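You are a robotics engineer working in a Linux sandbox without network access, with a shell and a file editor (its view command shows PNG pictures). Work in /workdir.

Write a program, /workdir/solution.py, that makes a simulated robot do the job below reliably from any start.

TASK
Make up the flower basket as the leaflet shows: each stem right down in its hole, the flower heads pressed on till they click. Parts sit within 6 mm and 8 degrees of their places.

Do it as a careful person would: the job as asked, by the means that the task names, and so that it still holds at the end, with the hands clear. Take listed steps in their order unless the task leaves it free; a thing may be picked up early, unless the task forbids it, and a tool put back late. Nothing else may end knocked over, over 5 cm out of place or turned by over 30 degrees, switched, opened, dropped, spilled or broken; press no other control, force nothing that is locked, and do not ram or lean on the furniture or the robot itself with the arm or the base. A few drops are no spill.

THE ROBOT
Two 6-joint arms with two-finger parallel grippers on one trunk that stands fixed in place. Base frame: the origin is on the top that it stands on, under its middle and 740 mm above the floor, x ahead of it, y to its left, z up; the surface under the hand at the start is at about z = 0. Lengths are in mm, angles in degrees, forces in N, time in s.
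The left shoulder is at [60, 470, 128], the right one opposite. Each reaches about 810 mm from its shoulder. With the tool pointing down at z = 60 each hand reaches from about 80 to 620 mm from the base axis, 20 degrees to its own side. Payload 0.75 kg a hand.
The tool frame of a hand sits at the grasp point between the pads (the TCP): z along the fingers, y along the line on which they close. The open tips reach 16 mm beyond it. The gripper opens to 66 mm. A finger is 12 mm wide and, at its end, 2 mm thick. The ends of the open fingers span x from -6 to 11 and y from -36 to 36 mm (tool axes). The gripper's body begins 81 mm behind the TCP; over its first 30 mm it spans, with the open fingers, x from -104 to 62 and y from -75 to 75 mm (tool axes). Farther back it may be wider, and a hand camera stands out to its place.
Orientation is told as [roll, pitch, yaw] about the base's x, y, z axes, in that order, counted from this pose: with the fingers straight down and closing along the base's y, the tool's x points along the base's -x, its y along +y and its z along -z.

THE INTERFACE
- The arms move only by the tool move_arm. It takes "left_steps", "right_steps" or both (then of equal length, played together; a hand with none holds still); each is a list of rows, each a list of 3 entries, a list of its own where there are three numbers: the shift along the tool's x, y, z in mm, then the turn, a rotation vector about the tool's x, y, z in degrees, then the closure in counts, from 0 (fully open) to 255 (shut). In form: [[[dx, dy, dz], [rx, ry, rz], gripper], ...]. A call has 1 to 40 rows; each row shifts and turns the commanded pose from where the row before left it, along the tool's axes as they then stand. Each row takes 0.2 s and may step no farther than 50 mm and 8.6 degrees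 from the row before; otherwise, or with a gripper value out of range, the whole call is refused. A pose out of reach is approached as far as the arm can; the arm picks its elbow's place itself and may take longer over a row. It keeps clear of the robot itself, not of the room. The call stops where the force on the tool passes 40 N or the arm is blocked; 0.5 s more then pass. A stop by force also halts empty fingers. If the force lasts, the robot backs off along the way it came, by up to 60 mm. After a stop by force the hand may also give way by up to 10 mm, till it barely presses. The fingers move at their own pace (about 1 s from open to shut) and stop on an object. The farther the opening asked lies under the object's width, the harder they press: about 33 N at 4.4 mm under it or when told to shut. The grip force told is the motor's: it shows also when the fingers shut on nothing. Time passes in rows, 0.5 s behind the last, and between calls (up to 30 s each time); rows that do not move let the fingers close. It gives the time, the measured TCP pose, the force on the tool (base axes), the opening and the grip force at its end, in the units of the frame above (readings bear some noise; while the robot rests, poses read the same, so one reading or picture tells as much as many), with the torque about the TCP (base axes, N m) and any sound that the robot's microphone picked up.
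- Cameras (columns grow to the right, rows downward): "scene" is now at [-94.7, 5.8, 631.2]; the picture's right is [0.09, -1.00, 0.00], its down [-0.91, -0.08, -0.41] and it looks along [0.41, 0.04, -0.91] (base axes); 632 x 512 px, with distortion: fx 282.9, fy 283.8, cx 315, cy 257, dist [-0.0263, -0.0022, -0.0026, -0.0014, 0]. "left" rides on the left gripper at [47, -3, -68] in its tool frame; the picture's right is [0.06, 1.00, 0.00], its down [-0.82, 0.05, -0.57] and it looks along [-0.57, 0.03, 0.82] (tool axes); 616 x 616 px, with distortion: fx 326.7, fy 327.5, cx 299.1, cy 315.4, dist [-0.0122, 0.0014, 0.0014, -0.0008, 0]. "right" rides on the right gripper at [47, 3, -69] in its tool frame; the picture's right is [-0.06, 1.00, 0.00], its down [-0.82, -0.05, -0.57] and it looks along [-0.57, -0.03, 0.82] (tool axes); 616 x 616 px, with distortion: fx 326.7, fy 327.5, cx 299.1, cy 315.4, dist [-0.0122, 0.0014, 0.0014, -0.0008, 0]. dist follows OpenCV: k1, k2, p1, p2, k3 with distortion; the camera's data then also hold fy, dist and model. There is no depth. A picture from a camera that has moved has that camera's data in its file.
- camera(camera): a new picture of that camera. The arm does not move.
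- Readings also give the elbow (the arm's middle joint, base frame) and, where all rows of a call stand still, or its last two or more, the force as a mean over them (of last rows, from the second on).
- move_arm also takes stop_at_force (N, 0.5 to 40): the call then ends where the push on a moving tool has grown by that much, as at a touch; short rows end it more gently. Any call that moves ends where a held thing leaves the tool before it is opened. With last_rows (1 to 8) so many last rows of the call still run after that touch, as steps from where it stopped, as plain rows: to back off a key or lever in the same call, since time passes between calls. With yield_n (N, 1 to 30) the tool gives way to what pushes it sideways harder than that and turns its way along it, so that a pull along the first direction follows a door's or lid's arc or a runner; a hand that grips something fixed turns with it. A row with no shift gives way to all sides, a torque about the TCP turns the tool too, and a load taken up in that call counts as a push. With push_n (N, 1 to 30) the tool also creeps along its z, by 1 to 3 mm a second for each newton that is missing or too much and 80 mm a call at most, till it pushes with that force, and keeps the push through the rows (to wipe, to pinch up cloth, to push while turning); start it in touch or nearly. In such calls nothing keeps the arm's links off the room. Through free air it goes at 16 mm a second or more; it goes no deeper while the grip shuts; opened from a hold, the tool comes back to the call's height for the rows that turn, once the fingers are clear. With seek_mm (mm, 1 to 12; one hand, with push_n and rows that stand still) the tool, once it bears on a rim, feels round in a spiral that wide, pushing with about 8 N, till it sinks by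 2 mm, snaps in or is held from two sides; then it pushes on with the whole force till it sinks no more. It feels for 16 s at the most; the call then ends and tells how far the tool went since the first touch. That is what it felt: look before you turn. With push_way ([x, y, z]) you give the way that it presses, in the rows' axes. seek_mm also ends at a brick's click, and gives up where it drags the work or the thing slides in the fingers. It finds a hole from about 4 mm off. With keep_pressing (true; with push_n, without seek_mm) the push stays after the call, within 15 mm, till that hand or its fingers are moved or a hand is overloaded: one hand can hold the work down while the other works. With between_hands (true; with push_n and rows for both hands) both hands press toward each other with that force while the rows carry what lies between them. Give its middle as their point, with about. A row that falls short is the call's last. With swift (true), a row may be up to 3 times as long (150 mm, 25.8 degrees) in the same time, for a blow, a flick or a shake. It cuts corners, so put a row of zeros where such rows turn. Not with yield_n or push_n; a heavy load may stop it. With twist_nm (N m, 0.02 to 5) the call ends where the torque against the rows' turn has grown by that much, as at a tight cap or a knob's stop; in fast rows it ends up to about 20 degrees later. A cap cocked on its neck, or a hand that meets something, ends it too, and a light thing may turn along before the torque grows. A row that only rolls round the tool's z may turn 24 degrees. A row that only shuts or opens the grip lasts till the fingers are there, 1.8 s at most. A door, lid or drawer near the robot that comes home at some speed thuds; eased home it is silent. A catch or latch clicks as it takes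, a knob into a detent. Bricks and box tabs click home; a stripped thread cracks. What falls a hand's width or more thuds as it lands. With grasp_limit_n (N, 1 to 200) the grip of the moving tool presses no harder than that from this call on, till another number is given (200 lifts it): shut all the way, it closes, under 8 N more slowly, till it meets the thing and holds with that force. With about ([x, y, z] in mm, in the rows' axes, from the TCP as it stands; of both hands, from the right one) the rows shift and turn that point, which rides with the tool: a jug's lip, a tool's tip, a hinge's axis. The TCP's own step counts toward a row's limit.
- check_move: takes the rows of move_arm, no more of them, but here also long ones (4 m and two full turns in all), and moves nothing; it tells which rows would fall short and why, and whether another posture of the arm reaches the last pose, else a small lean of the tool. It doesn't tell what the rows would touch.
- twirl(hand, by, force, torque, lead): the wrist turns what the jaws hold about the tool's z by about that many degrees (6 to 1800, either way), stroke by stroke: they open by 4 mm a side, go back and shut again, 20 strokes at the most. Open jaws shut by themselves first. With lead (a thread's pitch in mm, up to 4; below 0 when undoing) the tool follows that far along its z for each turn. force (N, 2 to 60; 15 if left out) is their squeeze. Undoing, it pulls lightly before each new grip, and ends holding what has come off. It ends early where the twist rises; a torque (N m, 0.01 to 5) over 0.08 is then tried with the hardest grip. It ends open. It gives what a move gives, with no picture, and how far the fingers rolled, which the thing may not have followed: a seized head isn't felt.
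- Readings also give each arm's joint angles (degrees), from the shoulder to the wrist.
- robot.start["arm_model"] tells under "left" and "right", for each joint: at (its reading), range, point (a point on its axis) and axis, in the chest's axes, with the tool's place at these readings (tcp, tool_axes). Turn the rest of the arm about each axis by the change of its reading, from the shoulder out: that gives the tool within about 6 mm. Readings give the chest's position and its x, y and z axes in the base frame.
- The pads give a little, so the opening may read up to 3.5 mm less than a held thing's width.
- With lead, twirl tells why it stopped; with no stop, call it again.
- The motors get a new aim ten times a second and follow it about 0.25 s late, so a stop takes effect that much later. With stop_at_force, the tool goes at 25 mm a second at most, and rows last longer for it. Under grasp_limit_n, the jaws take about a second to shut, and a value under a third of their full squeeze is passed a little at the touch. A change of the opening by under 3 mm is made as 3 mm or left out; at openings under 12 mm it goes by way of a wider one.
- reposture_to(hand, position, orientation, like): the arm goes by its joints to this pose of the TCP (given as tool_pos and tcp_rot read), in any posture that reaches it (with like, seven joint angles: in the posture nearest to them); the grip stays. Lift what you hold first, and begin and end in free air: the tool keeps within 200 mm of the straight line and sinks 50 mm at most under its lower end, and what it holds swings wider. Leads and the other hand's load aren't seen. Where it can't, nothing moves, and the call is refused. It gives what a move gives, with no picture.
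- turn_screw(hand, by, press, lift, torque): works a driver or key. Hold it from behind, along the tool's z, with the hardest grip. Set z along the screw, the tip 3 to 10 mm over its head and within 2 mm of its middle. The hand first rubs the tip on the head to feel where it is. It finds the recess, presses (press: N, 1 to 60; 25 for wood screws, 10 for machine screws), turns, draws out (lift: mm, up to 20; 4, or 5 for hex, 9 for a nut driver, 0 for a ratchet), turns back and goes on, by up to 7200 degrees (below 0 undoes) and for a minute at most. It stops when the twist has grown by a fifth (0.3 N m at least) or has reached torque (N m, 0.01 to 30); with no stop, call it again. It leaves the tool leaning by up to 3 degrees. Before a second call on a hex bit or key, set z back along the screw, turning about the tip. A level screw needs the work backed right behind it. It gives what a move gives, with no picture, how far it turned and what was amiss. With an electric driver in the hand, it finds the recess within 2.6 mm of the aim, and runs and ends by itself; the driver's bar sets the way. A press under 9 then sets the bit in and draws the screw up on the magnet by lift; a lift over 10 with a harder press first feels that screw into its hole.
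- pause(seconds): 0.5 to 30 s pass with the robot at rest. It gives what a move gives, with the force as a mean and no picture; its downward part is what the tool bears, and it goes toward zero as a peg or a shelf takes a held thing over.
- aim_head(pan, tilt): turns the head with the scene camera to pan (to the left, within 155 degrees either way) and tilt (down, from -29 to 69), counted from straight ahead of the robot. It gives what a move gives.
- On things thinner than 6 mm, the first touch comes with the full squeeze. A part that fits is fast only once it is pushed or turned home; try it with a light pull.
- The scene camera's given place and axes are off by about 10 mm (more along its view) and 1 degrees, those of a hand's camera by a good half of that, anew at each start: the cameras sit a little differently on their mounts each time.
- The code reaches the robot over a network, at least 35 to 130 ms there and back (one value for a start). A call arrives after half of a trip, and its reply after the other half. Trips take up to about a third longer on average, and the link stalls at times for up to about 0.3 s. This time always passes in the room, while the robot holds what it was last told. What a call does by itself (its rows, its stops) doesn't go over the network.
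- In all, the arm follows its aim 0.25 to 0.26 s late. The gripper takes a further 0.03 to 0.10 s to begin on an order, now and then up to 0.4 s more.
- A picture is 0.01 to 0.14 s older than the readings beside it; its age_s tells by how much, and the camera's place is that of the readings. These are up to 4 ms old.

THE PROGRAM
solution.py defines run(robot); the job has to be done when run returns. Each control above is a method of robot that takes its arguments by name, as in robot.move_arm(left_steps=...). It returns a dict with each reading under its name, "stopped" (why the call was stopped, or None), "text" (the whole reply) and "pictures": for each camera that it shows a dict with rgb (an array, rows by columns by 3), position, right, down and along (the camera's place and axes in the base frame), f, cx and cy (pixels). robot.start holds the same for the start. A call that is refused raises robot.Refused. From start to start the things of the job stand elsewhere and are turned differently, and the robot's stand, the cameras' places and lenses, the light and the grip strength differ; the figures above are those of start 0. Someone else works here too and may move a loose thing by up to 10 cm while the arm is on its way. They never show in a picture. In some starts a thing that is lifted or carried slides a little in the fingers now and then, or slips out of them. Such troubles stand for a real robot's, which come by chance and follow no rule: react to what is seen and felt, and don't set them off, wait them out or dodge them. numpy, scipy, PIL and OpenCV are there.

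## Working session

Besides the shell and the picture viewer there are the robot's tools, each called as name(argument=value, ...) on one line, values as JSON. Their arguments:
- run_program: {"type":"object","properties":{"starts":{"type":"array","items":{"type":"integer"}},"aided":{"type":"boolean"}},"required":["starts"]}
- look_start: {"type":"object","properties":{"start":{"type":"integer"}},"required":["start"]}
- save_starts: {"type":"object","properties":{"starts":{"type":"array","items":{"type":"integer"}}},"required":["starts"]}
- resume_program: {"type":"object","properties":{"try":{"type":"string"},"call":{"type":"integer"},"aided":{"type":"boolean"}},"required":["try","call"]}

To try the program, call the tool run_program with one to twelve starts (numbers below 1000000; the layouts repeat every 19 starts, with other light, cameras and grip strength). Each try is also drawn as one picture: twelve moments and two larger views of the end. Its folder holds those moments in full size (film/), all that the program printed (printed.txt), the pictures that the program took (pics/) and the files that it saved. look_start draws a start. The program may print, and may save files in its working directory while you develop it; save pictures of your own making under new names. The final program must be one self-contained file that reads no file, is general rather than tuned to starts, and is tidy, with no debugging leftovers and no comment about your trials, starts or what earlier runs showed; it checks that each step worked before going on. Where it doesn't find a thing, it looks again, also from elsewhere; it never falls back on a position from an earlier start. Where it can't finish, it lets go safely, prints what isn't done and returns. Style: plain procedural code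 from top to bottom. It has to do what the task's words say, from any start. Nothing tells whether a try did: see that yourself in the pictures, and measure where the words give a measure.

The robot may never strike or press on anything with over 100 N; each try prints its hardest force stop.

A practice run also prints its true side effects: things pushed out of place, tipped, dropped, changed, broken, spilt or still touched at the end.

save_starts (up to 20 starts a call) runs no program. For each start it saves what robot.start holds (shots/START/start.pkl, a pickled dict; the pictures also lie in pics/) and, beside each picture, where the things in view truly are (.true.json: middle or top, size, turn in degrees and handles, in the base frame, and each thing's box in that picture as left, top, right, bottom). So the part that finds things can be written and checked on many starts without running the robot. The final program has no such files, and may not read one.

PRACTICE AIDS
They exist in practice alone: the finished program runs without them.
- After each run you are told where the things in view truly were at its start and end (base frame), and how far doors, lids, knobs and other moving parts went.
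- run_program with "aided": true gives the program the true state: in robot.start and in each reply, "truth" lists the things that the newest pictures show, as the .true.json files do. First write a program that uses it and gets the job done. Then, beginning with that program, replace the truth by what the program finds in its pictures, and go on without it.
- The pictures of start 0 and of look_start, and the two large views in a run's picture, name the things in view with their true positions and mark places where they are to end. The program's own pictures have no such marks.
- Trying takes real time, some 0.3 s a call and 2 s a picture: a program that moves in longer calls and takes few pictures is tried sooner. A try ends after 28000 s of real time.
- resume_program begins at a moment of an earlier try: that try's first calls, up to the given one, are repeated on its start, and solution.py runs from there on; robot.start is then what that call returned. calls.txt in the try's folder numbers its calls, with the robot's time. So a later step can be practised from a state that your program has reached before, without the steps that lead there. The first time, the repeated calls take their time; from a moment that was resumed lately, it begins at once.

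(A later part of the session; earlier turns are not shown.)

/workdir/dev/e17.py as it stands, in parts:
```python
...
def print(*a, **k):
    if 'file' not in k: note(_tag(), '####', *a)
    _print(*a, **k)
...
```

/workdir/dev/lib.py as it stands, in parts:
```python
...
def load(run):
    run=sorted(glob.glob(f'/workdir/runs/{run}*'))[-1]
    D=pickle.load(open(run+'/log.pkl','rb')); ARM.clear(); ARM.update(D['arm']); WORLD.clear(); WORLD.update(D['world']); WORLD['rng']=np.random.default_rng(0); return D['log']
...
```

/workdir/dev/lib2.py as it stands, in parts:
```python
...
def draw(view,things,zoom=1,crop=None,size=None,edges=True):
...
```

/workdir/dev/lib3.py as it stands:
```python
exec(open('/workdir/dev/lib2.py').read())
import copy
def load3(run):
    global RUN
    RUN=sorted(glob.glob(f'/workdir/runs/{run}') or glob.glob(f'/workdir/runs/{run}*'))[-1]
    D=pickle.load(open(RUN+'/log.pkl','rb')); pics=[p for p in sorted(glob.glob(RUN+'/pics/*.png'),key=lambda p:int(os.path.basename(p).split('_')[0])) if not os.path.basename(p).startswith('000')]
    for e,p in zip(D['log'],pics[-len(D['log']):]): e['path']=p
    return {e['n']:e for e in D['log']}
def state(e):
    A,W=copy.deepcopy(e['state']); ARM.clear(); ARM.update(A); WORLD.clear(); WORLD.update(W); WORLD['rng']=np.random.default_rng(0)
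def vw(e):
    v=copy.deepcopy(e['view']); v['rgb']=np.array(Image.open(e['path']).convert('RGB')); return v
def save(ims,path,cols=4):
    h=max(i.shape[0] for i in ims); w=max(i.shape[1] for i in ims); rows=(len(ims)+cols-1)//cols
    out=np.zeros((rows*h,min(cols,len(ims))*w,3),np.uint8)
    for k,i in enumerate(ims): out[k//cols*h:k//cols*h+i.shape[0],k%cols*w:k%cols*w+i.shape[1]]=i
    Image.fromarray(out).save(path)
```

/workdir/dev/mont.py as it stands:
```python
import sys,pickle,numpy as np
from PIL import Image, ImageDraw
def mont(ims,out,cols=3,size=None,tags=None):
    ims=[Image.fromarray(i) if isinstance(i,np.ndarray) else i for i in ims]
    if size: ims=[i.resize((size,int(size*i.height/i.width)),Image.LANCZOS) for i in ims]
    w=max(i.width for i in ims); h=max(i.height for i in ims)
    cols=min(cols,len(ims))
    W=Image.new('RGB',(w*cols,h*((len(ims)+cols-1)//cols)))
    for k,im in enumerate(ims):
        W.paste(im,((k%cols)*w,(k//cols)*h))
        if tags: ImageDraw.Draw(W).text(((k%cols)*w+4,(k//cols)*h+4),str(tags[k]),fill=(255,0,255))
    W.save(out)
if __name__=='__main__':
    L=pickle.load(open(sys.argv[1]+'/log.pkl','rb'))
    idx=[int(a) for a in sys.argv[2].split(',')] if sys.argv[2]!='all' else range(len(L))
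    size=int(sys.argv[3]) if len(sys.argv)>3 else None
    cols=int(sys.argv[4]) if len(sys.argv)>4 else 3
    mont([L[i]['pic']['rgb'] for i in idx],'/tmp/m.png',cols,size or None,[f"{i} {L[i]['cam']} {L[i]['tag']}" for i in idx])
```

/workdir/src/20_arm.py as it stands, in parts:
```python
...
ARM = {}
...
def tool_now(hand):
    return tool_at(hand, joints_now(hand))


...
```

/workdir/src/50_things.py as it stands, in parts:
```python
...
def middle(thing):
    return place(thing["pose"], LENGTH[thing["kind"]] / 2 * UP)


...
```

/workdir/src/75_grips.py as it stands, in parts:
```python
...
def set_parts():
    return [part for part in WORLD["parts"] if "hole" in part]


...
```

```bash
cd /workdir && cat dev/lib2.py dev/devlib.py; cat runs/022_start8/notes.txt | cut -c1-230 | head -220
```

```text
exec(open('/workdir/dev/lib.py').read())
RUNS=[r.split('/')[-1] for r in sorted(glob.glob('/workdir/runs/01[89]*')) if 'start18' not in r]
def load2(run):
    run=glob.glob('/workdir/runs/'+run) or sorted(glob.glob(f'/workdir/runs/{run}*'))
    D=pickle.load(open(run[-1]+'/log.pkl','rb')); ARM.clear(); ARM.update(D['arm']); WORLD.clear(); WORLD.update(D['world']); WORLD['rng']=np.random.default_rng(0); L=D['log']
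    if 'white' not in WORLD:
        WORLD['white']={c:np.median([table_white(e['view']) for e in L if e['view']['camera']==c][:6],0) for c in set(e['view']['camera'] for e in L)}
        WORLD['basket']={'kind':'basket','pose':WORLD['basket']}; WORLD['parts']=[]
    return L
def draw(view,things,zoom=1,crop=None,size=None,edges=True):
    im=cv2.resize(view['rgb'],None,fx=zoom,fy=zoom,interpolation=cv2.INTER_CUBIC)
    P=lambda p:tuple(((np.asarray(p)+.5)*zoom-.5).round().astype(int).tolist())
    for t in things:
        if t['kind']=='leaflet':
            for p in project(view,place(t['pose'],MARKS['leaflet'][1])): cv2.circle(im,P(p),1,(255,0,255),-1)
            cv2.polylines(im,[np.array([P(p) for p in project(view,place(t['pose']@LEAFLET_FACE,np.array([[0,-213,0],[0,213,0],[0,213,302],[0,-213,302.]])))])],True,(255,0,255)); continue
        for colour,pts,n in outline(view,t,standing_things(t)):
            s=project(view,pts); o,w=find_edges(view,colour,s,n,3)
            for p,ww in zip(s,w): cv2.circle(im,P(p),2,(255,0,255) if ww>0 else (0,255,255) if ww!=ww else (255,0,0),-1)
    if crop is not None:
        c=P(project(view,crop[0])); h=int(crop[1]*zoom*view['focal'][0]/norm(crop[0]-origin(view['pose'])))
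        im=cv2.getRectSubPix(im,(2*h,2*h),c)
    if size: im=cv2.resize(im,(size,size*im.shape[0]//im.shape[1]),interpolation=cv2.INTER_AREA)
    return im
def true_parts(L):
    out=[]
    for e in L:
        for t in e.get('truth',[]):
            if t['name'] in SHAPES and all(norm(np.array(t['centre'])-o['centre'])>8 for o in out): out.append(t)
    return out


# ---- development helpers
import pickle, time
np.set_printoptions(precision=2, suppress=True, linewidth=200)
LOG = []; MOVES = []
def note(*a):
    with open('notes.txt', 'a') as f: print(*a, file=f)
def truth(name, r):
    return [t for t in r['truth'] if t['name'] == name]
def keep(view, tag='', **kw):
    LOG.append(dict(view=view, tag=tag, **kw)); return view
def dump():
    pickle.dump(dict(log=[{**e, 'view': {k: v for k, v in e['view'].items() if k in ('camera','rgb','given','focal','centre','dist','read','opening','tool','pose','holes','spots')}} for e in LOG], arm=ARM, moves=MOVES, world={k: v for k, v in WORLD.items() if k != 'rng'}), open('log.pkl', 'wb'))
class Spy:
    def __init__(s, robot): s.r = robot; s.start = robot.start; s.Refused = robot.Refused; s.n = 0; s.last = None
    def __getattr__(s, name):
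        f = getattr(s.r, name)
        def call(**kw):
            r = f(**kw); s.n += 1; s.last = r
            with open('replies.txt', 'a') as o:
                print('#', s.n, name, {k: (v if 'steps' not in k else len(v)) for k, v in kw.items()}, file=o)
                if name != 'camera': print(r['text'][:1500], file=o)
            if name != 'camera' and 'command' in ARM.get('right', {}): MOVES.append(dict(r={k: v for k, v in r.items() if k not in ('text', 'truth', 'pictures')}, cmd={h: ARM[h]['command'].copy() for h in ARM}, name=name))
            for l in r['text'].split('\n'):
                if 'leant' in l or 'heard' in l or l.startswith('stopped'): note('!!', s.n, l[:200])
            return r
        return call
def near_truth(r, name, p):
    c = [t for t in r['truth'] if t['name'] == name]
    if not c: return None
    t = min(c, key=lambda t: norm(np.array(t['centre']) - p)); return {k: t[k] for k in ('centre', 'tilt', 'yaw', 'foot_top_z', 'size')}
[33 t27] > survey tray
[37 t33] > survey rack
[47 t49] prepare  n=16 walls (np.float64(736.0), np.float64(-584.0)) basket [339.65   3.14 -70.68] cpu 6.0
[47 t49] choose_grip == leaf sprig [ 333.03 -305.04   48.93] tilt 0.3 hold ['right', 65.0, 20.0, 9.0] worth 8.4 open 48 lean 20 
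[50 t52] settle 0.87 leaf sprig [ 329.84 -304.39   47.12] tilt 0.8 true-est [-0.84  3.39  0.88] tilt 0 z [4.0, 92.0] 
[54 t59] pick_up width 20.4 
[60 t64] settle 0.91 leaf sprig [380.53  55.3  136.05] tilt 3.4 true-est [-7.53  2.7  -0.05] tilt 2 z [91.0, 180.0] 
[60 t64] measure foot in seat [-4.59 -0.94 69.77] tilt 3.6 in hand [23.41  0.72 71.96] basket [340.96   2.61   0.06] width 20.0 
[60 t64] hover hole 8 worth 9.0 q [58.28 41.49 54.1   0.39 64.68 -1.14] 
[64 t67] settle 0.90 leaf sprig [381.11  47.64 110.73] tilt 1.1 true-est [-8.11  2.36 -0.73] tilt 1 z [66.0, 154.0] 
[64 t67] measure foot in seat [ 1.81 -1.51 44.55] tilt 0.8 in hand [23.53  0.91 71.34] basket [341.12   2.88   0.06] width 20.0 
[68 t71] come_to miss [0.43 0.36 1.19] 
[69 t73] lower to 21.0: [-0.69 -0.1  24.87] F [1.  3.  2.6] 
[70 t75] lower to -2: [-1.86  1.    0.62] F [0.2 0.6 6.6] 
[72 t78] relax load 3.0 snaps 0 
[76 t81] settle 0.88 leaf sprig [381.41  50.73  65.17] tilt 0.7 true-est [-6.41  2.27  0.83] tilt 0 z [22.0, 110.0] 
[76 t81] choose_grip == leaf sprig [ 274.14 -304.84   48.11] tilt 0.3 hold ['right', 65.0, 30.0, 9.0] worth 7.9 open 48 lean 30 
[80 t86] settle 0.89 leaf sprig [ 272.53 -304.65   48.15] tilt 0.6 true-est [-2.53  3.65 -0.15] tilt 0 z [4.0, 92.0] 
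[86 t94] pick_up width 20.6 
[93 t100] settle 0.94 leaf sprig [279.62  15.38 167.47] tilt 0.9 true-est [-7.62  3.62 -1.47] tilt 3 z [121.0, 211.0] 
[93 t100] measure foot in seat [ -1.28   0.21 101.07] tilt 1.1 in hand [32.73 -1.09 64.29] basket [341.06   3.67   1.03] width 20.6 
[93 t100] hover hole 9 worth 8.9 q [64.66 19.64 94.42  4.04 36.23 -7.42] 
[97 t104] settle 0.92 leaf sprig [280.62  13.83 115.21] tilt 1.7 true-est [-7.62  2.17 -2.21] tilt 3 z [68.0, 158.0] 
[97 t104] measure foot in seat [ 1.65 -0.74 47.97] tilt 2.4 in hand [32.79 -0.53 63.93] basket [340.41   4.08   1.48] width 20.6 
[102 t109] come_to miss [-0.4   0.07  1.03] 
[103 t111] lower to 21.0: [-1.34 -0.47 24.2 ] F [-0.6  1.3  3.4] 
[104 t113] lower to -2: [-2.93  0.17  0.36] F [0.2 2.9 6.8] 
[106 t116] relax load 3.0 snaps 0 
[110 t119] settle 0.92 leaf sprig [278.39  15.85  65.49] tilt 0.7 true-est [-6.39  2.15  0.51] tilt 2 z [21.0, 111.0] 
[110 t119] choose_grip == leaf sprig [ 391.11 -250.74   47.48] tilt 0.8 hold ['right', 65.0, 50.0, 9.0] worth 5.7 open 48 lean 49 
[115 t124] settle 0.77 leaf sprig [ 390.43 -252.42   45.34] tilt 3.0 true-est [-3.43  5.42  2.66] tilt 0 z [4.0, 92.0] 
[119 t131] pick_up width 20.6 
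[127 t142] settle 0.86 leaf sprig [357.93 -52.32 170.37] tilt 3.6 true-est [-4.93  3.32 -2.37] tilt 4 z [122.0, 213.0] 
[127 t142] measure foot in seat [ -0.64   0.03 103.18] tilt 3.4 in hand [44.29 -2.11 50.19] basket [341.75   1.98   2.37] width 20.6 
[127 t142] hover hole 7 worth 7.3 q [ 71.92  29.89  86.81 -54.81  67.85 106.93] 
[131 t145] settle 0.85 leaf sprig [358.25 -56.49 117.05] tilt 0.5 true-est [-5.25  3.49 -4.05] tilt 1 z [68.0, 157.0] 
[131 t145] measure foot in seat [-0.29 -0.99 50.99] tilt 0.8 in hand [44.76 -2.03 48.01] basket [339.09   1.82   0.61] width 20.6 
[133 t148] come_to miss [0.48 0.03 0.26] 
[134 t149] lower to 21.0: [-0.88 -0.36 20.25] F [-1.   0.4  3.3] 
[135 t152] lower to -2: [-0.13  2.06  4.31] F [-1.2  1.7 10.7] 
[137 t154] relax load 3.0 snaps 0 
[141 t157] settle 0.83 leaf sprig [359.54 -56.64  67.95] tilt 2.6 true-est [-5.54  2.64 -1.95] tilt 2 z [22.0, 111.0] 
[141 t157] choose_grip == short stem [ 275.05 -194.55   41.54] tilt 0.6 hold ['right', 65.0, 20.0, 9.0] worth 8.5 open 33.6 lean 20 
[145 t162] settle 0.92 short stem [ 275.58 -191.56   41.64] tilt 0.5 true-est [-4.58  0.56  2.36] tilt 0 z [4.0, 83.0] 
[149 t168] pick_up width 10.4 
[156 t176] settle 0.97 short stem [318.78  54.86 169.27] tilt 1.1 true-est [-6.78  4.14 -2.27] tilt 1 z [128.0, 207.0] 
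[156 t176] measure foot in seat [  0.09  -3.89 106.64] tilt 1.2 in hand [26.82  0.58 67.8 ] basket [340.55   3.03   0.85] width 10.4 
[156 t176] hover hole 5 worth 8.9 q [64.2  35.73 64.18 -2.03 60.39  5.92] 
[160 t179] settle 0.96 short stem [322.78  55.79 109.95] tilt 0.3 true-est [-6.78  3.21 -1.95] tilt 1 z [69.0, 148.0] 
[160 t179] measure foot in seat [ 0.84  0.58 47.3 ] tilt 0.2 in hand [26.8   0.72 67.99] basket [340.37   3.48   1.13] width 10.4 
[169 t189] come_to miss [-0.03  0.14 -0.1 ] 
[170 t191] lower to 21.0: [ 1.16 -0.91 21.1 ] F [0.9 1.5 3.5] 
[171 t193] lower to -2: [ 0.11 -0.11  0.41] F [1.  0.7 6.5] 
[173 t196] relax load 3.0 snaps 0 
[177 t199] settle 0.96 short stem [322.19  56.35  62.67] tilt 0.1 true-est [-6.19  2.65 -0.67] tilt 0 z [22.0, 101.0] 
[177 t199] choose_grip == short stem [ 275.69 -139.38   41.14] tilt 0.8 hold ['right', 65.0, 20.0, 9.0] worth 8.4 open 33.6 lean 20 
[180 t202] settle 0.92 short stem [ 277.36 -136.02   42.17] tilt 0.4 true-est [-5.36  1.02  1.83] tilt 0 z [4.0, 83.0] 
[184 t209] pick_up width 10.3 
[190 t213] settle 0.95 short stem [395.24  -6.87 170.94] tilt 1.0 true-est [-6.24  4.87 -0.94] tilt 1 z [130.0, 210.0] 
[190 t213] measure foot in seat [ -0.96   0.65 108.52] tilt 1.1 in hand [24.06  0.65 64.44] basket [339.81   2.     0.87] width 10.3 
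[190 t213] hover hole 4 worth 8.9 q [53.39 32.15 70.81  2.31 56.93 -6.54] 
[194 t217] settle 0.94 short stem [393.83  -9.07 107.37] tilt 0.4 true-est [-5.83  4.07 -1.37] tilt 0 z [67.0, 146.0] 
[194 t217] measure foot in seat [ 0.48 -0.79 43.9 ] tilt 0.6 in hand [23.99  0.74 64.52] basket [339.56   2.35   1.74] width 10.3 
[197 t220] come_to miss [-0.3  -0.17  0.56] 
[198 t222] lower to 21.0: [-0.96  0.9  24.75] F [1.4 1.1 3.3] 
[199 t224] lower to -2: [-1.83  1.28 -1.13] F [-0.3  1.1  6.2] 
[201 t227] relax load 3.0 snaps 0 
[205 t230] settle 0.94 short stem [395.21  -7.52  62.11] tilt 0.2 true-est [-6.21  3.52 -0.11] tilt 0 z [22.0, 101.0] 
[205 t230] choose_grip == short stem [ 274.81 -249.46   41.84] tilt 0.6 hold ['right', 65.0, 30.0, 9.0] worth 7.9 open 33.6 lean 29 
[209 t234] settle 0.93 short stem [ 273.76 -245.5    42.07] tilt 0.3 true-est [-3.76  0.5   1.93] tilt 0 z [4.0, 83.0] 
[213 t241] pick_up width 10.7 
[218 t244] settle 0.92 short stem [301.55 -40.78 166.38] tilt 1.0 true-est [-6.55  2.78 -0.38] tilt 1 z [126.0, 206.0] 
[218 t244] measure foot in seat [  1.28  -3.2  103.92] tilt 1.0 in hand [36.    0.83 63.54] basket [340.55   2.7    1.12] width 10.7 
[218 t244] hover hole 6 worth 9.0 q [ 60.88  13.05 104.15  -1.64  33.12   2.95] 
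[222 t248] settle 0.94 short stem [302.56 -41.01 112.51] tilt 0.3 true-est [-5.56  3.01 -1.51] tilt 0 z [71.0, 150.0] 
[222 t248] measure foot in seat [ 2.93 -0.98 50.96] tilt 0.2 in hand [35.53  1.11 62.16] basket [340.24   3.74   0.03] width 10.7 
[226 t252] come_to miss [-0.13 -0.2  -1.16] 
[227 t254] lower to 21.0: [ 0.09  0.21 22.99] F [ 0.6 -0.1  3.8] 
[228 t256] lower to -2: [-2.77  1.9   1.81] F [-1.2 -2.3  9.9] 
[230 t259] relax load 3.0 snaps 0 
[234 t262] settle 0.95 short stem [303.96 -35.45  61.92] tilt 1.4 true-est [-5.96  1.45  0.08] tilt 2 z [22.0, 101.0] 
[234 t262] choose_grip == long stem [ 332.93 -249.75   57.03] tilt 0.4 hold ['right', 95.0, 20.0, 9.0] worth 8.4 open 33.6 lean 20 
[238 t266] settle 0.91 long stem [ 330.97 -249.13   56.84] tilt 0.1 true-est [-3.97  2.13  2.16] tilt 0 z [4.0, 113.0] 
[244 t275] pick_up width 10.7 
[251 t282] settle 0.91 long stem [361.17  33.2  183.29] tilt 0.4 true-est [-6.17  4.8  -0.29] tilt 0 z [128.0, 237.0] 
[251 t282] measure foot in seat [ -4.43  -2.08 106.27] tilt 0.5 in hand [35.73  1.42 96.08] basket [341.17   4.16   0.14] width 10.7 
[251 t282] hover hole 2 worth 9.0 q [58.87 34.85 60.35 -0.13 64.76  0.38] 
[255 t285] settle 0.81 long stem [364.23  29.88 120.54] tilt 0.3 true-est [-6.23  3.12  0.46] tilt 1 z [66.0, 175.0] 
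[255 t285] measure foot in seat [ 0.58 -0.72 43.57] tilt 0.3 in hand [34.39  1.84 96.88] basket [342.06   5.51   0.02] width 10.7 
[257 t288] come_to miss [-0.35  0.29 -0.68] 
[258 t289] lower to 21.0: [ 0.76 -2.22 15.67] F [1.1 0.8 1.6] 
[259 t291] lower to -2: [-0.96 -0.94 -0.12] F [5.2 7.2 4.9] 
[261 t294] relax load 3.0 snaps 0 
[265 t297] settle 0.78 long stem [364.89  31.1   76.83] tilt 0.3 true-est [-6.89  2.9   0.17] tilt 0 z [22.0, 131.0] 
[265 t297] choose_grip == long stem [ 333.36 -193.95   57.53] tilt 0.6 hold ['right', 95.0, 30.0, 9.0] worth 8.9 open 33.6 lean 30 
[269 t303] settle 0.94 long stem [ 333.73 -193.55   57.1 ] tilt 0.1 true-est [-5.73  1.55  1.9 ] tilt 0 z [4.0, 113.0] 
[275 t312] pick_up width 10.7 
[282 t317] settle 0.91 long stem [303.16  12.15 201.  ] tilt 0.4 true-est [-7.16  3.85 -1.  ] tilt 1 z [146.0, 255.0] 
[282 t317] measure foot in seat [ -2.15  -3.91 124.2 ] tilt 0.7 in hand [48.44  1.12 88.53] basket [341.96   4.81  -0.1 ] width 10.7 
[282 t317] hover hole 3 worth 8.5 q [ 66.09  20.16  87.72 -12.2   44.5   24.17] 
[286 t321] settle 0.92 long stem [306.01  10.6  125.21] tilt 0.1 true-est [-6.01  3.4  -1.21] tilt 0 z [69.0, 179.0] 
[286 t321] measure foot in seat [ 0.89 -1.53 48.76] tilt 0.3 in hand [48.15  1.08 87.96] basket [341.57   5.29  -0.11] width 10.7 
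[288 t323] come_to miss [ 0.45 -0.28 -0.26] 
[289 t325] lower to 21.0: [-0.76 -0.79 22.56] F [1.2 0.3 4.8] 
[290 t327] lower to -2: [-2.09  0.78  1.09] F [0.9 0.  8.2] 
[292 t330] relax load 3.0 snaps 0 
[296 t333] settle 0.85 long stem [306.3   12.37  77.54] tilt 0.5 true-est [-6.3   1.63 -0.54] tilt 0 z [22.0, 131.0] 
[296 t333] choose_grip == long stem [ 333.71 -139.02   56.97] tilt 1.3 hold ['right', 95.0, 30.0, 9.0] worth 8.1 open 33.6 lean 31 
[299 t336] settle 0.94 long stem [ 335.76 -139.17   57.11] tilt 0.6 true-est [-5.76  2.17  1.89] tilt 0 z [4.0, 113.0] 
[304 t344] pick_up width 10.7 
[310 t347] settle 0.92 long stem [350.31 -28.41 201.63] tilt 0.6 true-est [-6.31  4.41  0.37] tilt 1 z [147.0, 256.0] 
[310 t347] measure foot in seat [ -0.66  -1.39 124.75] tilt 0.9 in hand [53.3   1.13 90.81] basket [340.69   4.7   -0.15] width 10.7 
[310 t347] hover hole 1 worth 8.8 q [56.13 17.2  91.63  1.76 41.18 -3.32] 
[314 t351] settle 0.86 long stem [350.75 -31.27 125.62] tilt 0.2 true-est [-5.75  4.27 -0.62] tilt 0 z [70.0, 179.0] 
[314 t351] measure foot in seat [ 2.29 -1.29 48.45] tilt 0.4 in hand [53.06  0.98 88.95] basket [340.5    4.73   0.78] width 10.7 
[320 t358] come_to miss [-0.04  0.49  0.24] 
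[321 t359] lower to 21.0: [-0.82  1.15 23.17] F [1.1 2.  3.2] 
[322 t362] lower to -2: [-1.71  1.09  0.29] F [0.6 2.3 7. ] 
[324 t364] relax load 3.0 snaps 0 
[328 t368] settle 0.88 long stem [352.01 -27.63  77.44] tilt 0.8 true-est [-6.01  3.63 -0.44] tilt 1 z [22.0, 131.0] 
[328 t368] choose_grip == cosmos head [280.14 246.98  15.12] tilt 1.0 hold ['left', 21.0, 10.0, 9.0] worth 7.4 open 66 lean 10 
[331 t370] settle 0.92 cosmos head [280.58 246.51  14.91] tilt 1.6 true-est [-6.58  2.49  2.09] tilt 0 z [4.0, 29.0] 
[335 t377] pick_up width 32.3 
[341 t384] #### Trouble: no free way for the arm
[341 t384] > take_stock 
[347 t389] #### Trouble: no free way for the arm
[347 t389] > take_stock 
[350 t392] > lay_down 
[353 t398] relax load 0 snaps 0 
[355 t402] > take_stock 
[357 t404] > seek cosmos head
[364 t411] search cosmos head [128.25 109.68  13.58] tilt 4.9 worth 1.85 true-est [-5.25  1.32 -0.58] tilt 0 z [0.0, 25.0] 
[364 t411] choose_grip == cosmos head [128.25 109.68  13.58] tilt 4.9 hold ['left', 21.0, 20.0, 9.0] worth 8.4 open 66 lean 16 
[367 t415] settle 0.92 cosmos head [127.77 108.81  13.08] tilt 3.4 true-est [-4.77  2.19 -0.08] tilt 0 z [0.0, 25.0] 
[371 t422] pick_up width 32.5 
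[377 t427] settle 0.89 short stem [396.14  -5.32  61.87] tilt 0.6 true-est [-6.14  2.32  0.13] tilt 0 z [22.0, 101.0] 
[377 t427] settle 0.81 cosmos head [396.8   -5.45 158.69] tilt 1.7 true-est [-6.8   2.45  1.31] tilt 3 z [146.0, 175.0] 
[377 t427] measure foot in seat [ 0.16  0.61 52.45] tilt 2.4 in hand [10.71  0.43 30.76] basket [340.4    5.96   1.35] width 32.5 
[377 t427] hover hole 4 worth 8.2 q [ 60.03  39.02  52.98 -15.39  75.16  50.66] 
[382 t432] #### Trouble: no free way for the arm
[382 t432] > take_stock 
[392 t443] settle 0.96 short stem [302.42 -37.27  63.15] tilt 0.8 true-est [-4.42  2.27 -1.15] tilt 0 z [22.0, 101.0] 
[392 t443] settle 0.93 cosmos head [299.46 -35.67 166.79] tilt 2.4 true-est [-5.46  1.67 -0.79] tilt 5 z [151.0, 182.0] 
[392 t443] measure foot in seat [-0.87 -3.33 58.47] tilt 2.1 in hand [10.45 -0.2  27.5 ] basket [339.88   5.38   1.1 ] width 43.1 
[392 t443] hover hole 6 worth 8.9 q [65.4  27.09 73.3  -3.08 57.76  5.29] 
[396 t446] settle 0.95 short stem [302.82 -37.26  62.23] tilt 0.5 true-est [-4.82  2.26 -0.23] tilt 0 z [22.0, 101.0] 
[396 t446] settle 0.90 cosmos head [301.66 -37.49 126.49] tilt 0.9 true-est [-5.66  2.49 -0.49] tilt 4 z [111.0, 141.0] 
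[396 t446] measure foot in seat [ 0.63 -1.14 19.09] tilt 0.6 in hand [ 9.69 -0.47 27.24] basket [338.87   4.8    0.94] width 43.1 
[400 t451] come_to miss [ 0.08 -0.02 -0.99] 
[401 t453] lower to -2.0: [ 1.    0.45 -0.17] F [ 0.9 -4.   8.5] 
!! 404 heard: snap
[405 t458] relax load 9.0 snaps 1 
[409 t461] settle 0.89 cosmos head [302.91 -33.61 108.54] tilt 0.5 true-est [-4.91  1.61 -1.54] tilt 2 z [93.0, 120.0] 
[409 t461] choose_grip == cosmos head [269.93 317.56  15.5 ] tilt 2.8 hold ['left', 21.0, 30.0, 9.0] worth 7.5 open 66 lean 27 
[413 t467] settle 0.91 cosmos head [267.97 315.03  13.76] tilt 3.1 true-est [-3.97  2.97  3.24] tilt 0 z [4.0, 29.0] 
[418 t476] pick_up width 32.1 
[423 t479] settle 0.91 short stem [322.29  58.2   62.77] tilt 0.4 true-est [-5.29  2.8  -0.77] tilt 0 z [22.0, 101.0] 
[423 t479] settle 0.76 cosmos head [321.4   61.81 163.5 ] tilt 10.9 true-est [-6.4   3.19  0.5 ] tilt 4 z [150.0, 179.0] 
[423 t479] measure foot in seat [-5.35  1.66 57.17] tilt 8.6 in hand [16.25  3.08 22.59] basket [339.78   6.3    1.25] width 32.1 
[426 t481] #### Trouble: the rack has been moved
[426 t481] > take_stock 
[437 t492] settle 0.90 short stem [322.46  57.72  61.42] tilt 0.2 true-est [-5.46  3.28  0.58] tilt 0 z [22.0, 101.0] 
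[437 t492] settle 0.75 cosmos head [322.22  59.49 159.95] tilt 15.6 true-est [-7.22  0.51  0.05] tilt 7 z [145.0, 176.0] 
[437 t492] measure foot in seat [ 1.38 -2.04 52.86] tilt 17.0 in hand [15.57  1.52 23.7 ] basket [339.56   6.35   1.04] width 32.1 
[442 t495] settle 0.91 short stem [322.27  58.39  62.16] tilt 0.2 true-est [-5.27  2.61 -0.16] tilt 0 z [22.0, 101.0] 
[442 t495] settle 0.78 cosmos head [321.52  58.94 160.72] tilt 3.0 true-est [-7.52  0.06  0.28] tilt 11 z [142.0, 179.0] 
[442 t495] measure foot in seat [ 0.2  -1.39 53.52] tilt 4.4 in hand [14.95  0.81 23.14] basket [339.72   6.57   1.33] width 32.1 
[442 t495] hover hole 5 worth 8.9 q [59.82 12.44 98.67 -6.14 42.61 -2.84] 
[449 t503] settle 0.88 short stem [322.09  57.85  61.88] tilt 0.8 true-est [-5.09  3.15  0.12] tilt 0 z [22.0, 101.0] 
[449 t503] settle 0.91 cosmos head [318.58  57.53 123.48] tilt 9.9 true-est [-5.58  1.47 -2.48] tilt 14 z [102.0, 141.0] 
[449 t503] measure foot in seat [-1.83 -1.28 16.91] tilt 13.4 in hand [15.18  1.08 20.65] basket [339.68   6.67   1.  ] width 42.9 
[454 t509] come_to miss [ 0.41 -0.35  1.35] 
[455 t511] lower to -2.0: [2.42 0.7  3.23] F [ 0.3 -1.6  6.5] 
!! 458 heard: snap
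[459 t516] relax load 9.0 snaps 2 
[463 t519] settle 0.90 cosmos head [320.5   59.83 108.41] tilt 1.4 true-est [-5.5   2.17 -1.41] tilt 2 z [93.0, 120.0] 
[463 t519] choose_grip == cosmos head [290.17 177.55  15.11] tilt 1.1 hold ['left', 21.0, 20.0, 9.0] worth 8.0 open 66 lean 19 
[467 t524] settle 0.92 cosmos head [291.34 177.55  14.43] tilt 4.5 true-est [-7.34  2.45  2.57] tilt 0 z [4.0, 29.0] 
[471 t531] pick_up width 32.0 
[478 t538] settle 0.94 short stem [395.95  -5.92  61.49] tilt 0.6 true-est [-5.95  2.92  0.51] tilt 0 z [22.0, 101.0] 
[478 t538] settle 0.53 cosmos head [394.87  -5.99 165.23] tilt 11.3 true-est [-5.87  2.99  2.77] tilt 6 z [153.0, 184.0] 
[478 t538] measure foot in seat [ 1.43  0.18 61.14] tilt 8.9 in hand [ 6.29 -0.37 23.78] basket [340.58   5.59   0.54] width 31.5 
[484 t545] settle 0.90 short stem [395.06  -6.31  61.74] tilt 0.5 true-est [-5.06  3.31  0.26] tilt 0 z [22.0, 101.0] 
[484 t545] settle 0.70 cosmos head [395.43  -6.02 161.66] tilt 5.4 true-est [-5.43  3.02 -0.66] tilt 4 z [147.0, 176.0] 
[484 t545] measure foot in seat [ 0.02  0.91 54.49] tilt 5.6 in hand [ 6.93 -0.75 22.49] basket [339.73   5.38   0.5 ] width 31.5 
[484 t545] hover hole 4 worth 5.5 q [ 53.13  40.39  50.66   5.4   76.72 -38.85] 
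[492 t555] settle 0.96 short stem [395.02  -5.46  61.  ] tilt 0.6 true-est [-5.02  2.46  1.  ] tilt 0 z [22.0, 101.0] 
[492 t555] settle 0.94 cosmos head [393.91  -4.38 122.18] tilt 8.8 true-est [-4.91  2.38  0.82] tilt 8 z [107.0, 140.0] 
[492 t555] measure foot in seat [-0.42  1.6  16.46] tilt 7.6 in hand [ 7.2  -0.12 22.05] basket [341.07   4.38   0.57] width 41.8 
[498 t562] come_to miss [-0.08 -0.1   0.52] 
[499 t564] lower to -2.0: [ 0.86 -0.22  4.6 ] F [ 2.4 -3.1  4.7] 
[509 t575] settle 0.90 short stem [395.21  -6.36  60.18] tilt 0.7 true-est [-5.21  3.36  1.82] tilt 0 z [22.0, 101.0] 
[509 t575] settle 0.89 cosmos head [395.87  -6.68 124.64] tilt 9.7 true-est [-4.87  3.68  1.36] tilt 3 z [112.0, 140.0] 
[509 t575] measure foot in seat [ 0.99  0.64 18.43] tilt 6.4 in hand [ 5.95 -0.77 23.23] basket [340.97   4.14   0.53] width 41.8 
[511 t578] come_to miss [-0.07  0.38  0.29] 
[512 t580] lower to -2.0: [ 0.88 -1.06  0.64] F [ 2.8 -4.8 -0.1] 
!! 515 heard: snap
[516 t586] relax load 9.0 snaps 3 
[520 t589] settle 0.92 cosmos head [393.46  -8.56 106.69] tilt 1.4 true-est [-5.46  3.56  0.31] tilt 2 z [93.0, 120.0] 
[520 t589] choose_grip == pompom head [343.51 327.55  23.95] tilt 1.1 hold ['left', 24.0, 20.0, 9.0] worth 8.5 open 54 lean 19 
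[523 t594] settle 0.93 pompom head [344.15 326.96  23.46] tilt 0.8 true-est [-7.15  2.04  0.54] tilt 0 z [4.0, 44.0] 
[527 t600] pick_up width 22.2 
[534 t607] settle 0.72 long stem [351.9  -27.19  76.63] tilt 0.6 true-est [-5.9   3.19  0.37] tilt 1 z [22.0, 131.0] 
[534 t607] settle 0.75 pompom head [354.36 -26.54 189.77] tilt 4.7 true-est [-6.36  1.54  0.23] tilt 2 z [170.0, 210.0] 
[534 t607] measure foot in seat [ 2.21  1.43 46.13] tilt 4.2 in hand [ 9.69  0.91 29.28] basket [341.09   4.35   0.72] width 22.2 
[534 t607] hover hole 1 worth 9.0 q [58.99 31.32 60.55  1.51 67.49 -2.91] 
[538 t611] settle 0.75 long stem [351.89 -26.91  76.23] tilt 0.5 true-est [-5.89  2.91  0.77] tilt 1 z [22.0, 131.0] 
[538 t611] settle 0.92 pompom head [353.82 -27.68 162.33] tilt 1.7 true-est [-5.82  2.68  0.67] tilt 2 z [143.0, 184.0] 
[538 t611] measure foot in seat [ 1.45  1.53 18.97] tilt 1.7 in hand [ 8.81 -0.1  30.27] basket [340.73   4.23   0.73] width 29.8 
[540 t613] come_to miss [ 0.33 -0.03  0.5 ] 
[541 t615] lower to -2.0: [-0.06 -0.94  0.91] F [ 0.  -0.2  1.7] 
!! 545 heard: snap
[546 t622] relax load 12.0 snaps 4 
[550 t626] settle 0.96 pompom head [349.09 -25.74 143.46] tilt 1.3 true-est [-5.09  2.74  0.54] tilt 2 z [124.0, 164.0] 
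[550 t626] choose_grip == pompom head [353.47 258.37  23.47] tilt 0.3 hold ['left', 24.0, 20.0, 9.0] worth 8.5 open 54 lean 20 
[553 t630] settle 0.93 pompom head [354.41 257.45  22.36] tilt 0.3 true-est [-7.41  2.55  1.64] tilt 0 z [4.0, 44.0] 
[558 t638] pick_up width 22.3 
[563 t641] settle 0.71 long stem [363.94  30.8   78.69] tilt 0.3 true-est [-5.94  3.2  -1.69] tilt 0 z [22.0, 131.0] 
[563 t641] settle 0.74 pompom head [364.34  32.94 197.82] tilt 3.2 true-est [-7.34  1.06  1.18] tilt 0 z [179.0, 219.0] 
[563 t641] measure foot in seat [ 0.08 -2.01 53.21] tilt 9.5 in hand [10.29 -1.16 29.99] basket [339.96   5.7    0.42] width 22.4 
```

View /workdir/pics/a.png

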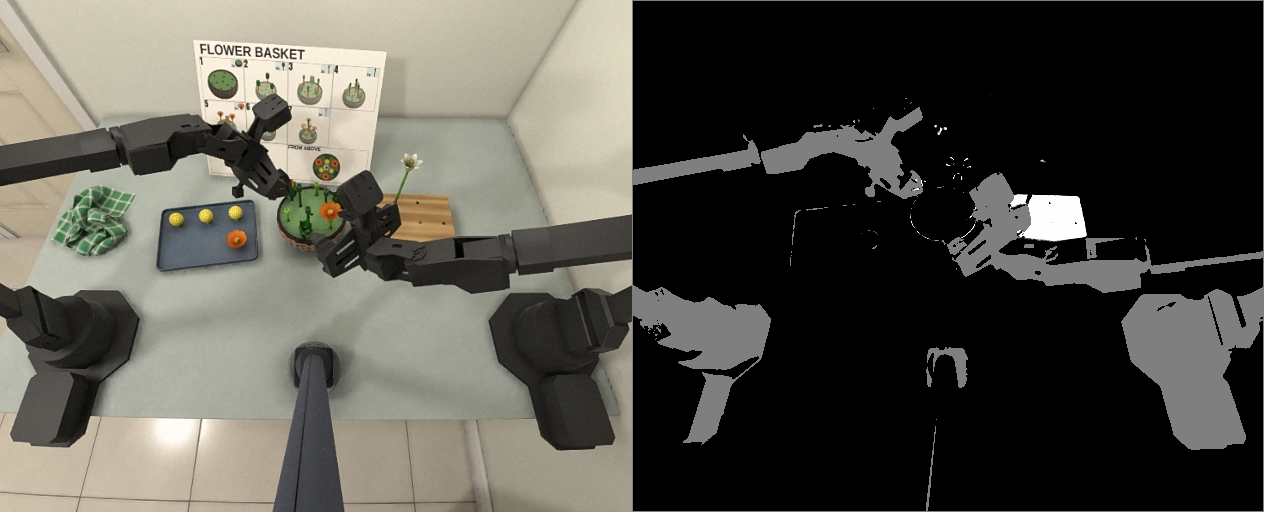

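```bash
cd /workdir && cat dev/lib.py | head -30; cat > /tmp/w.py <<'E'
import pickle,numpy as np
D=pickle.load(open('/workdir/runs/022_start8/log.pkl','rb'))
for m in D['moves']:
    if 524<=m['n']<=548 or 368<=m['n']<=406:
        r=m['r']; kw={k:(len(v) if 'steps' in k else v) for k,v in m['kw'].items() if k not in('position','orientation','like')}
        print(m['n'],m['name'],kw,r['time_s'],r['left_width'],r['left_finger_force'],m['by'][-3:])
E
python /tmp/w.py; tail -60 runs/022_start8/notes.txt | cut -c1-200
```

```text
import glob,sys,os
sys.path.insert(0,'/workdir/dev')
for f in sorted(glob.glob('/workdir/src/*.py')): exec(compile(open(f).read(),f,'exec'))
exec(open('/workdir/dev/devlib.py').read())
from mont import mont
from PIL import Image
def load(run):
    run=sorted(glob.glob(f'/workdir/runs/{run}*'))[-1]
    D=pickle.load(open(run+'/log.pkl','rb')); ARM.clear(); ARM.update(D['arm']); WORLD.clear(); WORLD.update(D['world']); WORLD['rng']=np.random.default_rng(0); return D['log']
def rectify(view,foot,axis,length,half=28,res=0.1):
    # picture laid onto the plane through the axis that faces the camera
    side=unit(np.cross(axis,foot-origin(view['pose'])))
    s,t=np.meshgrid(np.arange(length+4,-4,-res),np.arange(-half,half,res),indexing='ij')
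    im=sample(view['rgb'],project(view,foot+s[...,None]*axis+t[...,None]*side))
    im=(255*(im/255.)**.7).astype(np.uint8)
    for k in range(0,int(length)+4,10):
        y=int((length+4-k)/res); cv2.line(im,(0,y),(25,y),(255,0,0),1); cv2.putText(im,str(k),(0,y),0,.5,(255,0,0))
    for k in range(-20,21,10): x=int((k+half)/res); cv2.line(im,(x,0),(x,15),(255,0,0),1)
    return im
def plot(Y,title='',w=800,h=330,X=None):
    Y=np.atleast_2d(np.asarray(Y,float).T).T; im=np.full((h,w,3),255,np.uint8); lo,hi=np.nanmin(Y),np.nanmax(Y); X=np.arange(len(Y)) if X is None else np.asarray(X)
    fy=lambda v:int(h-15-(v-lo)/(hi-lo+1e-9)*(h-35)); fx=lambda v:int(45+(v-X.min())/(np.ptp(X)+1e-9)*(w-55))
    st=10**np.floor(np.log10((hi-lo)/2.5+1e-9)); st*=2 if (hi-lo)/st>12 else 1
    for v in np.arange(np.ceil(lo/st)*st,hi,st): cv2.line(im,(45,fy(v)),(w,fy(v)),(220,220,220)); cv2.putText(im,f'{v:.3g}',(0,fy(v)+4),0,.4,(0,0,0))
    for v in np.linspace(X.min(),X.max(),9): cv2.putText(im,f'{v:.0f}',(fx(v)-12,h-2),0,.4,(0,0,0))
    for k in range(Y.shape[1]): cv2.polylines(im,[np.array([[fx(x),fy(v)] for x,v in zip(X,Y[:,k]) if v==v])],False,[(255,0,0),(0,160,0),(0,0,255),(200,150,0),(200,0,200),(0,170,170)][k%6],1,cv2.LINE_AA)
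    cv2.putText(im,title,(50,14),0,.5,(0,0,0)); return im
368 move_arm {'left_steps': 6} 416.8 66.0 0.0 ['pick_up', 'move_straight', 'follow']
369 move_arm {'left_steps': 5} 418.3 66.0 0.2 ['pick_up', 'move_straight', 'follow']
370 move_arm {'left_steps': 1, 'grasp_limit_n': 200} 419.9 32.6 31.5 ['g', 'pick_up', 'set_opening']
371 move_arm {'left_steps': 8} 422.1 32.5 31.5 ['withdraw', 'move_straight', 'follow']
372 reposture_to {'hand': 'left'} 423.8 32.5 31.8 ['hover', 'travel', 'swing']
373 reposture_to {'hand': 'left'} 425.2 32.5 30.7 ['hover', 'travel', 'swing']
376 reposture_to {'hand': 'right'} 427.3 32.5 31.2 ['watch', 'travel', 'swing']
378 move_arm {'left_steps': 6} 429.9 42.9 32.7 ['line_up', 'move_straight', 'follow']
380 reposture_to {'hand': 'right'} 431.2 43.2 33.3 ['watch', 'travel', 'swing']
381 reposture_to {'hand': 'right'} 432.2 43.2 33.2 ['watch', 'travel', 'swing']
383 move_arm {'left_steps': 1, 'grasp_limit_n': 200} 433.2 43.2 33.0 ['g', 'take_stock', 'set_opening']
384 reposture_to {'hand': 'right'} 435.1 43.2 33.4 ['rest_arms', 'travel', 'swing']
385 reposture_to {'hand': 'left'} 437.2 43.2 33.5 ['rest_arms', 'travel', 'swing']
387 reposture_to {'hand': 'left'} 439.3 43.1 33.0 ['hover', 'travel', 'swing']
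390 reposture_to {'hand': 'right'} 441.0 43.1 33.4 ['watch', 'travel', 'swing']
391 reposture_to {'hand': 'right'} 443.3 43.1 32.6 ['watch', 'travel', 'swing']
393 move_arm {'left_steps': 7} 445.6 43.1 32.9 ['line_up', 'move_straight', 'follow']
395 reposture_to {'hand': 'right'} 446.5 43.1 33.3 ['watch', 'travel', 'swing']
397 move_arm {'left_steps': 2} 447.8 43.1 33.1 ['line_up', 'move_straight', 'follow']
398 move_arm {'left_steps': 4} 449.1 43.1 32.9 ['come_to', 'nudge', 'follow']
399 move_arm {'left_steps': 3} 450.3 43.1 32.5 ['come_to', 'nudge', 'follow']
400 move_arm {'left_steps': 2} 451.2 43.1 33.0 ['come_to', 'nudge', 'follow']
401 move_arm {'left_steps': 5} 452.8 43.1 32.6 ['lower', 'move_straight', 'follow']
402 move_arm {'left_steps': 4} 454.2 43.1 32.4 ['set_in_place', 'press', 'follow']
403 move_arm {'left_steps': 4} 455.6 43.1 33.2 ['set_in_place', 'press', 'follow']
404 move_arm {'left_steps': 4} 456.9 43.1 33.0 ['set_in_place', 'press', 'follow']
405 move_arm {'left_steps': 4} 458.3 43.1 33.3 ['g', 'relax', 'follow']
406 move_arm {'left_steps': 1, 'grasp_limit_n': 200} 459.2 57.1 0.0 ['set_in_place', 'let_go', 'set_opening']
524 move_arm {'left_steps': 6} 595.6 53.7 0.0 ['pick_up', 'move_straight', 'follow']
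525 move_arm {'left_steps': 5} 597.1 53.7 0.1 ['pick_up', 'move_straight', 'follow']
526 move_arm {'left_steps': 1, 'grasp_limit_n': 200} 598.3 22.2 33.2 ['g', 'pick_up', 'set_opening']
527 move_arm {'left_steps': 8} 600.5 22.2 33.5 ['withdraw', 'move_straight', 'follow']
528 reposture_to {'hand': 'left'} 602.8 22.2 32.6 ['hover', 'travel', 'swing']
531 reposture_to {'hand': 'right'} 604.6 22.2 32.8 ['watch', 'travel', 'swing']
532 reposture_to {'hand': 'right'} 606.1 22.2 32.8 ['watch', 'travel', 'swing']
533 reposture_to {'hand': 'right'} 607.2 22.2 33.0 ['watch', 'travel', 'swing']
535 move_arm {'left_steps': 5} 609.2 29.1 33.6 ['line_up', 'move_straight', 'follow']
537 reposture_to {'hand': 'right'} 610.7 29.8 33.3 ['watch', 'travel', 'swing']
539 move_arm {'left_steps': 3} 612.2 29.8 32.4 ['line_up', 'move_straight', 'follow']
540 move_arm {'left_steps': 2} 613.2 29.8 33.5 ['come_to', 'nudge', 'follow']
541 move_arm {'left_steps': 5} 614.7 29.8 32.7 ['lower', 'move_straight', 'follow']
542 move_arm {'left_steps': 4} 616.1 29.8 33.4 ['set_in_place', 'press', 'follow']
543 move_arm {'left_steps': 4} 617.5 29.8 33.4 ['set_in_place', 'press', 'follow']
544 move_arm {'left_steps': 4} 618.8 29.8 33.2 ['set_in_place', 'press', 'follow']
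545 move_arm {'left_steps': 4} 620.2 29.8 33.0 ['set_in_place', 'press', 'follow']
546 move_arm {'left_steps': 4} 621.5 29.8 33.8 ['g', 'relax', 'follow']
547 move_arm {'left_steps': 1, 'grasp_limit_n': 200} 623.5 44.8 0.0 ['set_in_place', 'let_go', 'set_opening']
548 move_arm {'left_steps': 8} 625.7 44.8 0.0 ['withdraw', 'move_straight', 'follow']
[527 t600] pick_up width 22.2 
[534 t607] settle 0.72 long stem [351.9  -27.19  76.63] tilt 0.6 true-est [-5.9   3.19  0.37] tilt 1 z [22.0, 131.0] 
[534 t607] settle 0.75 pompom head [354.36 -26.54 189.77] tilt 4.7 true-est [-6.36  1.54  0.23] tilt 2 z [170.0, 210.0] 
[534 t607] measure foot in seat [ 2.21  1.43 46.13] tilt 4.2 in hand [ 9.69  0.91 29.28] basket [341.09   4.35   0.72] width 22.2 
[534 t607] hover hole 1 worth 9.0 q [58.99 31.32 60.55  1.51 67.49 -2.91] 
[538 t611] settle 0.75 long stem [351.89 -26.91  76.23] tilt 0.5 true-est [-5.89  2.91  0.77] tilt 1 z [22.0, 131.0] 
[538 t611] settle 0.92 pompom head [353.82 -27.68 162.33] tilt 1.7 true-est [-5.82  2.68  0.67] tilt 2 z [143.0, 184.0] 
[538 t611] measure foot in seat [ 1.45  1.53 18.97] tilt 1.7 in hand [ 8.81 -0.1  30.27] basket [340.73   4.23   0.73] width 29.8 
[540 t613] come_to miss [ 0.33 -0.03  0.5 ] 
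[541 t615] lower to -2.0: [-0.06 -0.94  0.91] F [ 0.  -0.2  1.7] 
!! 545 heard: snap
[546 t622] relax load 12.0 snaps 4 
[550 t626] settle 0.96 pompom head [349.09 -25.74 143.46] tilt 1.3 true-est [-5.09  2.74  0.54] tilt 2 z [124.0, 164.0] 
[550 t626] choose_grip == pompom head [353.47 258.37  23.47] tilt 0.3 hold ['left', 24.0, 20.0, 9.0] worth 8.5 open 54 lean 20 
[553 t630] settle 0.93 pompom head [354.41 257.45  22.36] tilt 0.3 true-est [-7.41  2.55  1.64] tilt 0 z [4.0, 44.0] 
[558 t638] pick_up width 22.3 
[563 t641] settle 0.71 long stem [363.94  30.8   78.69] tilt 0.3 true-est [-5.94  3.2  -1.69] tilt 0 z [22.0, 131.0] 
[563 t641] settle 0.74 pompom head [364.34  32.94 197.82] tilt 3.2 true-est [-7.34  1.06  1.18] tilt 0 z [179.0, 219.0] 
[563 t641] measure foot in seat [ 0.08 -2.01 53.21] tilt 9.5 in hand [10.29 -1.16 29.99] basket [339.96   5.7    0.42] width 22.4 
[567 t642] settle 0.71 long stem [363.14  31.49  75.83] tilt 1.5 true-est [-5.14  2.51  1.17] tilt 0 z [22.0, 131.0] 
[567 t642] settle 0.76 pompom head [362.46  31.42 198.37] tilt 3.2 true-est [-6.46  1.58 -0.37] tilt 10 z [175.0, 222.0] 
[567 t642] measure foot in seat [ 2.22 -3.09 56.8 ] tilt 3.7 in hand [10.26 -1.   27.41] basket [340.27   5.72   0.32] width 22.4 
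[567 t642] hover hole 2 worth 8.8 q [58.3  23.34 73.42 -7.47 65.16 -6.5 ] 
[574 t650] settle 0.81 long stem [363.29  30.31  74.75] tilt 0.9 true-est [-5.29  3.69  2.25] tilt 0 z [22.0, 131.0] 
[574 t650] settle 0.91 pompom head [361.46  30.25 158.56] tilt 11.2 true-est [-5.46  2.75 -0.56] tilt 11 z [135.0, 181.0] 
[574 t650] measure foot in seat [-2.57  0.3  16.21] tilt 11.3 in hand [ 9.91  0.25 28.32] basket [340.09   5.43   0.17] width 30.0 
[583 t660] come_to miss [-0.23 -0.   -0.8 ] 
!! 584 heard: snap
[584 t662] lower to -2.0: [1.88 0.59 1.38] F [ 5.3 -5.7 10.4] 
[590 t670] relax load 15.0 snaps 5 
[594 t673] settle 0.95 pompom head [364.86  27.91 143.64] tilt 1.4 true-est [-4.86  3.09  0.36] tilt 2 z [123.0, 164.0] 
[594 t673] choose_grip == pompom head [363.41 189.27  23.94] tilt 2.4 hold ['left', 24.0, 20.0, 9.0] worth 8.5 open 54 lean 22 
[597 t677] settle 0.93 pompom head [363.79 188.41  23.04] tilt 1.5 true-est [  -3.79 -157.41  120.96] tilt 2 z [123.0, 164.0] 
[601 t684] pick_up width 22.6 
[608 t691] settle 0.74 long stem [304.95  12.43  76.94] tilt 0.9 true-est [-4.95  1.57  0.06] tilt 0 z [22.0, 131.0] 
[608 t691] settle 0.77 pompom head [305.22  13.31 198.28] tilt 3.7 true-est [ 38.78 -36.31 -54.28] tilt 2 z [124.0, 164.0] 
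[608 t691] measure foot in seat [-2.2  -0.6  53.83] tilt 3.0 in hand [12.49  0.91 32.31] basket [339.78   5.26   0.46] width 22.6 
[608 t691] hover hole 3 worth 9.0 q [61.88 19.71 78.45 -0.2  62.42  0.22] 
[612 t695] settle 0.84 long stem [304.54  12.27  76.33] tilt 0.6 true-est [-4.54  1.73  0.67] tilt 0 z [22.0, 131.0] 
[612 t695] settle 0.90 pompom head [304.     8.55 162.73] tilt 3.3 true-est [ 40.   -31.55 -18.73] tilt 2 z [124.0, 164.0] 
[612 t695] measure foot in seat [ 1.35 -1.48 19.23] tilt 3.6 in hand [11.06 -0.38 31.47] basket [339.32   5.2    0.45] width 30.5 
[613 t696] come_to miss [ 0.25  0.41 -1.78] 
!! 614 heard: snap
[614 t698] lower to -2.0: [1.1  1.09 1.11] F [ 4.  -5.7  7.5] 
[620 t706] relax load 15.0 snaps 6 
[624 t709] settle 0.96 pompom head [304.14  12.71 143.8 ] tilt 1.0 true-est [ 39.86 -35.71   0.2 ] tilt 2 z [124.0, 164.0] 
[624 t709] choose_grip == lily [ 389.86 -195.31   88.23] tilt 0.9 hold ['right', 155.0, 30.0, 9.0] worth 5.5 open 60 lean 31 
[627 t712] settle 0.78 lily [ 391.53 -198.01   88.64] tilt 1.0 true-est [-6.53  3.01  0.36] tilt 1 z [3.0, 175.0] 
[631 t719] pick_up width 26.9 
[639 t727] settle 0.89 lily [335.42   6.02 261.38] tilt 0.5 true-est [-7.42  4.98  0.62] tilt 0 z [177.0, 347.0] 
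[639 t727] measure foot in seat [ -2.13  -2.37 153.45] tilt 0.3 in hand [ 80.83   0.57 144.02] basket [339.79   6.04   0.68] width 26.9 
[639 t727] hover hole 0 worth 8.7 q [62.04 19.1  77.3  -8.27 54.81 16.73] 
[646 t735] settle 0.90 lily [336.73   5.49 154.35] tilt 0.5 true-est [-6.73  3.51  0.65] tilt 0 z [69.0, 240.0] 
[646 t735] measure foot in seat [-1.23 -3.68 47.22] tilt 0.2 in hand [ 79.95  -0.03 143.37] basket [341.89   5.18   0.67] width 26.9 
[650 t740] come_to miss [-0.14  0.51 -0.01] 
[651 t742] lower to 21.0: [-1.3   2.29 24.54] F [-1.2 -2.3  1. ] 
[652 t744] lower to -2: [-1.59  2.27 -0.75] F [0.1 0.8 5.2] 
[654 t747] relax load 3.0 snaps 6 
[658 t750] settle 0.81 lily [342.89   5.01 110.26] tilt 1.7 true-est [-5.89  3.99 -3.26] tilt 2 z [21.0, 193.0] 
[660 t754] #### set 16 snaps 6 cpu 37 wall 1515
```

```bash
cd /workdir && cat > /tmp/v.py <<'E'
exec(open('/workdir/dev/lib3.py').read())
L=load3('022'); ns=sorted(L); ims=[]
for n in (396,423,449,492,509,520,538,574):
    e=L[n]; nx=L[ns[ns.index(n)+1]]; v=vw(e); state(e)
    p=ARM['left']['holds']
    if not p: p=[q for q in set_parts() if 'cosmos' in q['kind']][-1]
    else: p['pose']=tool_now('left')@ARM['left']['in hand']
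    ims.append(draw(v,[],5,(middle(p),40),400))
save(ims,'/workdir/pics/a.png')
E
python /tmp/v.py
```

```text
(no output)
```

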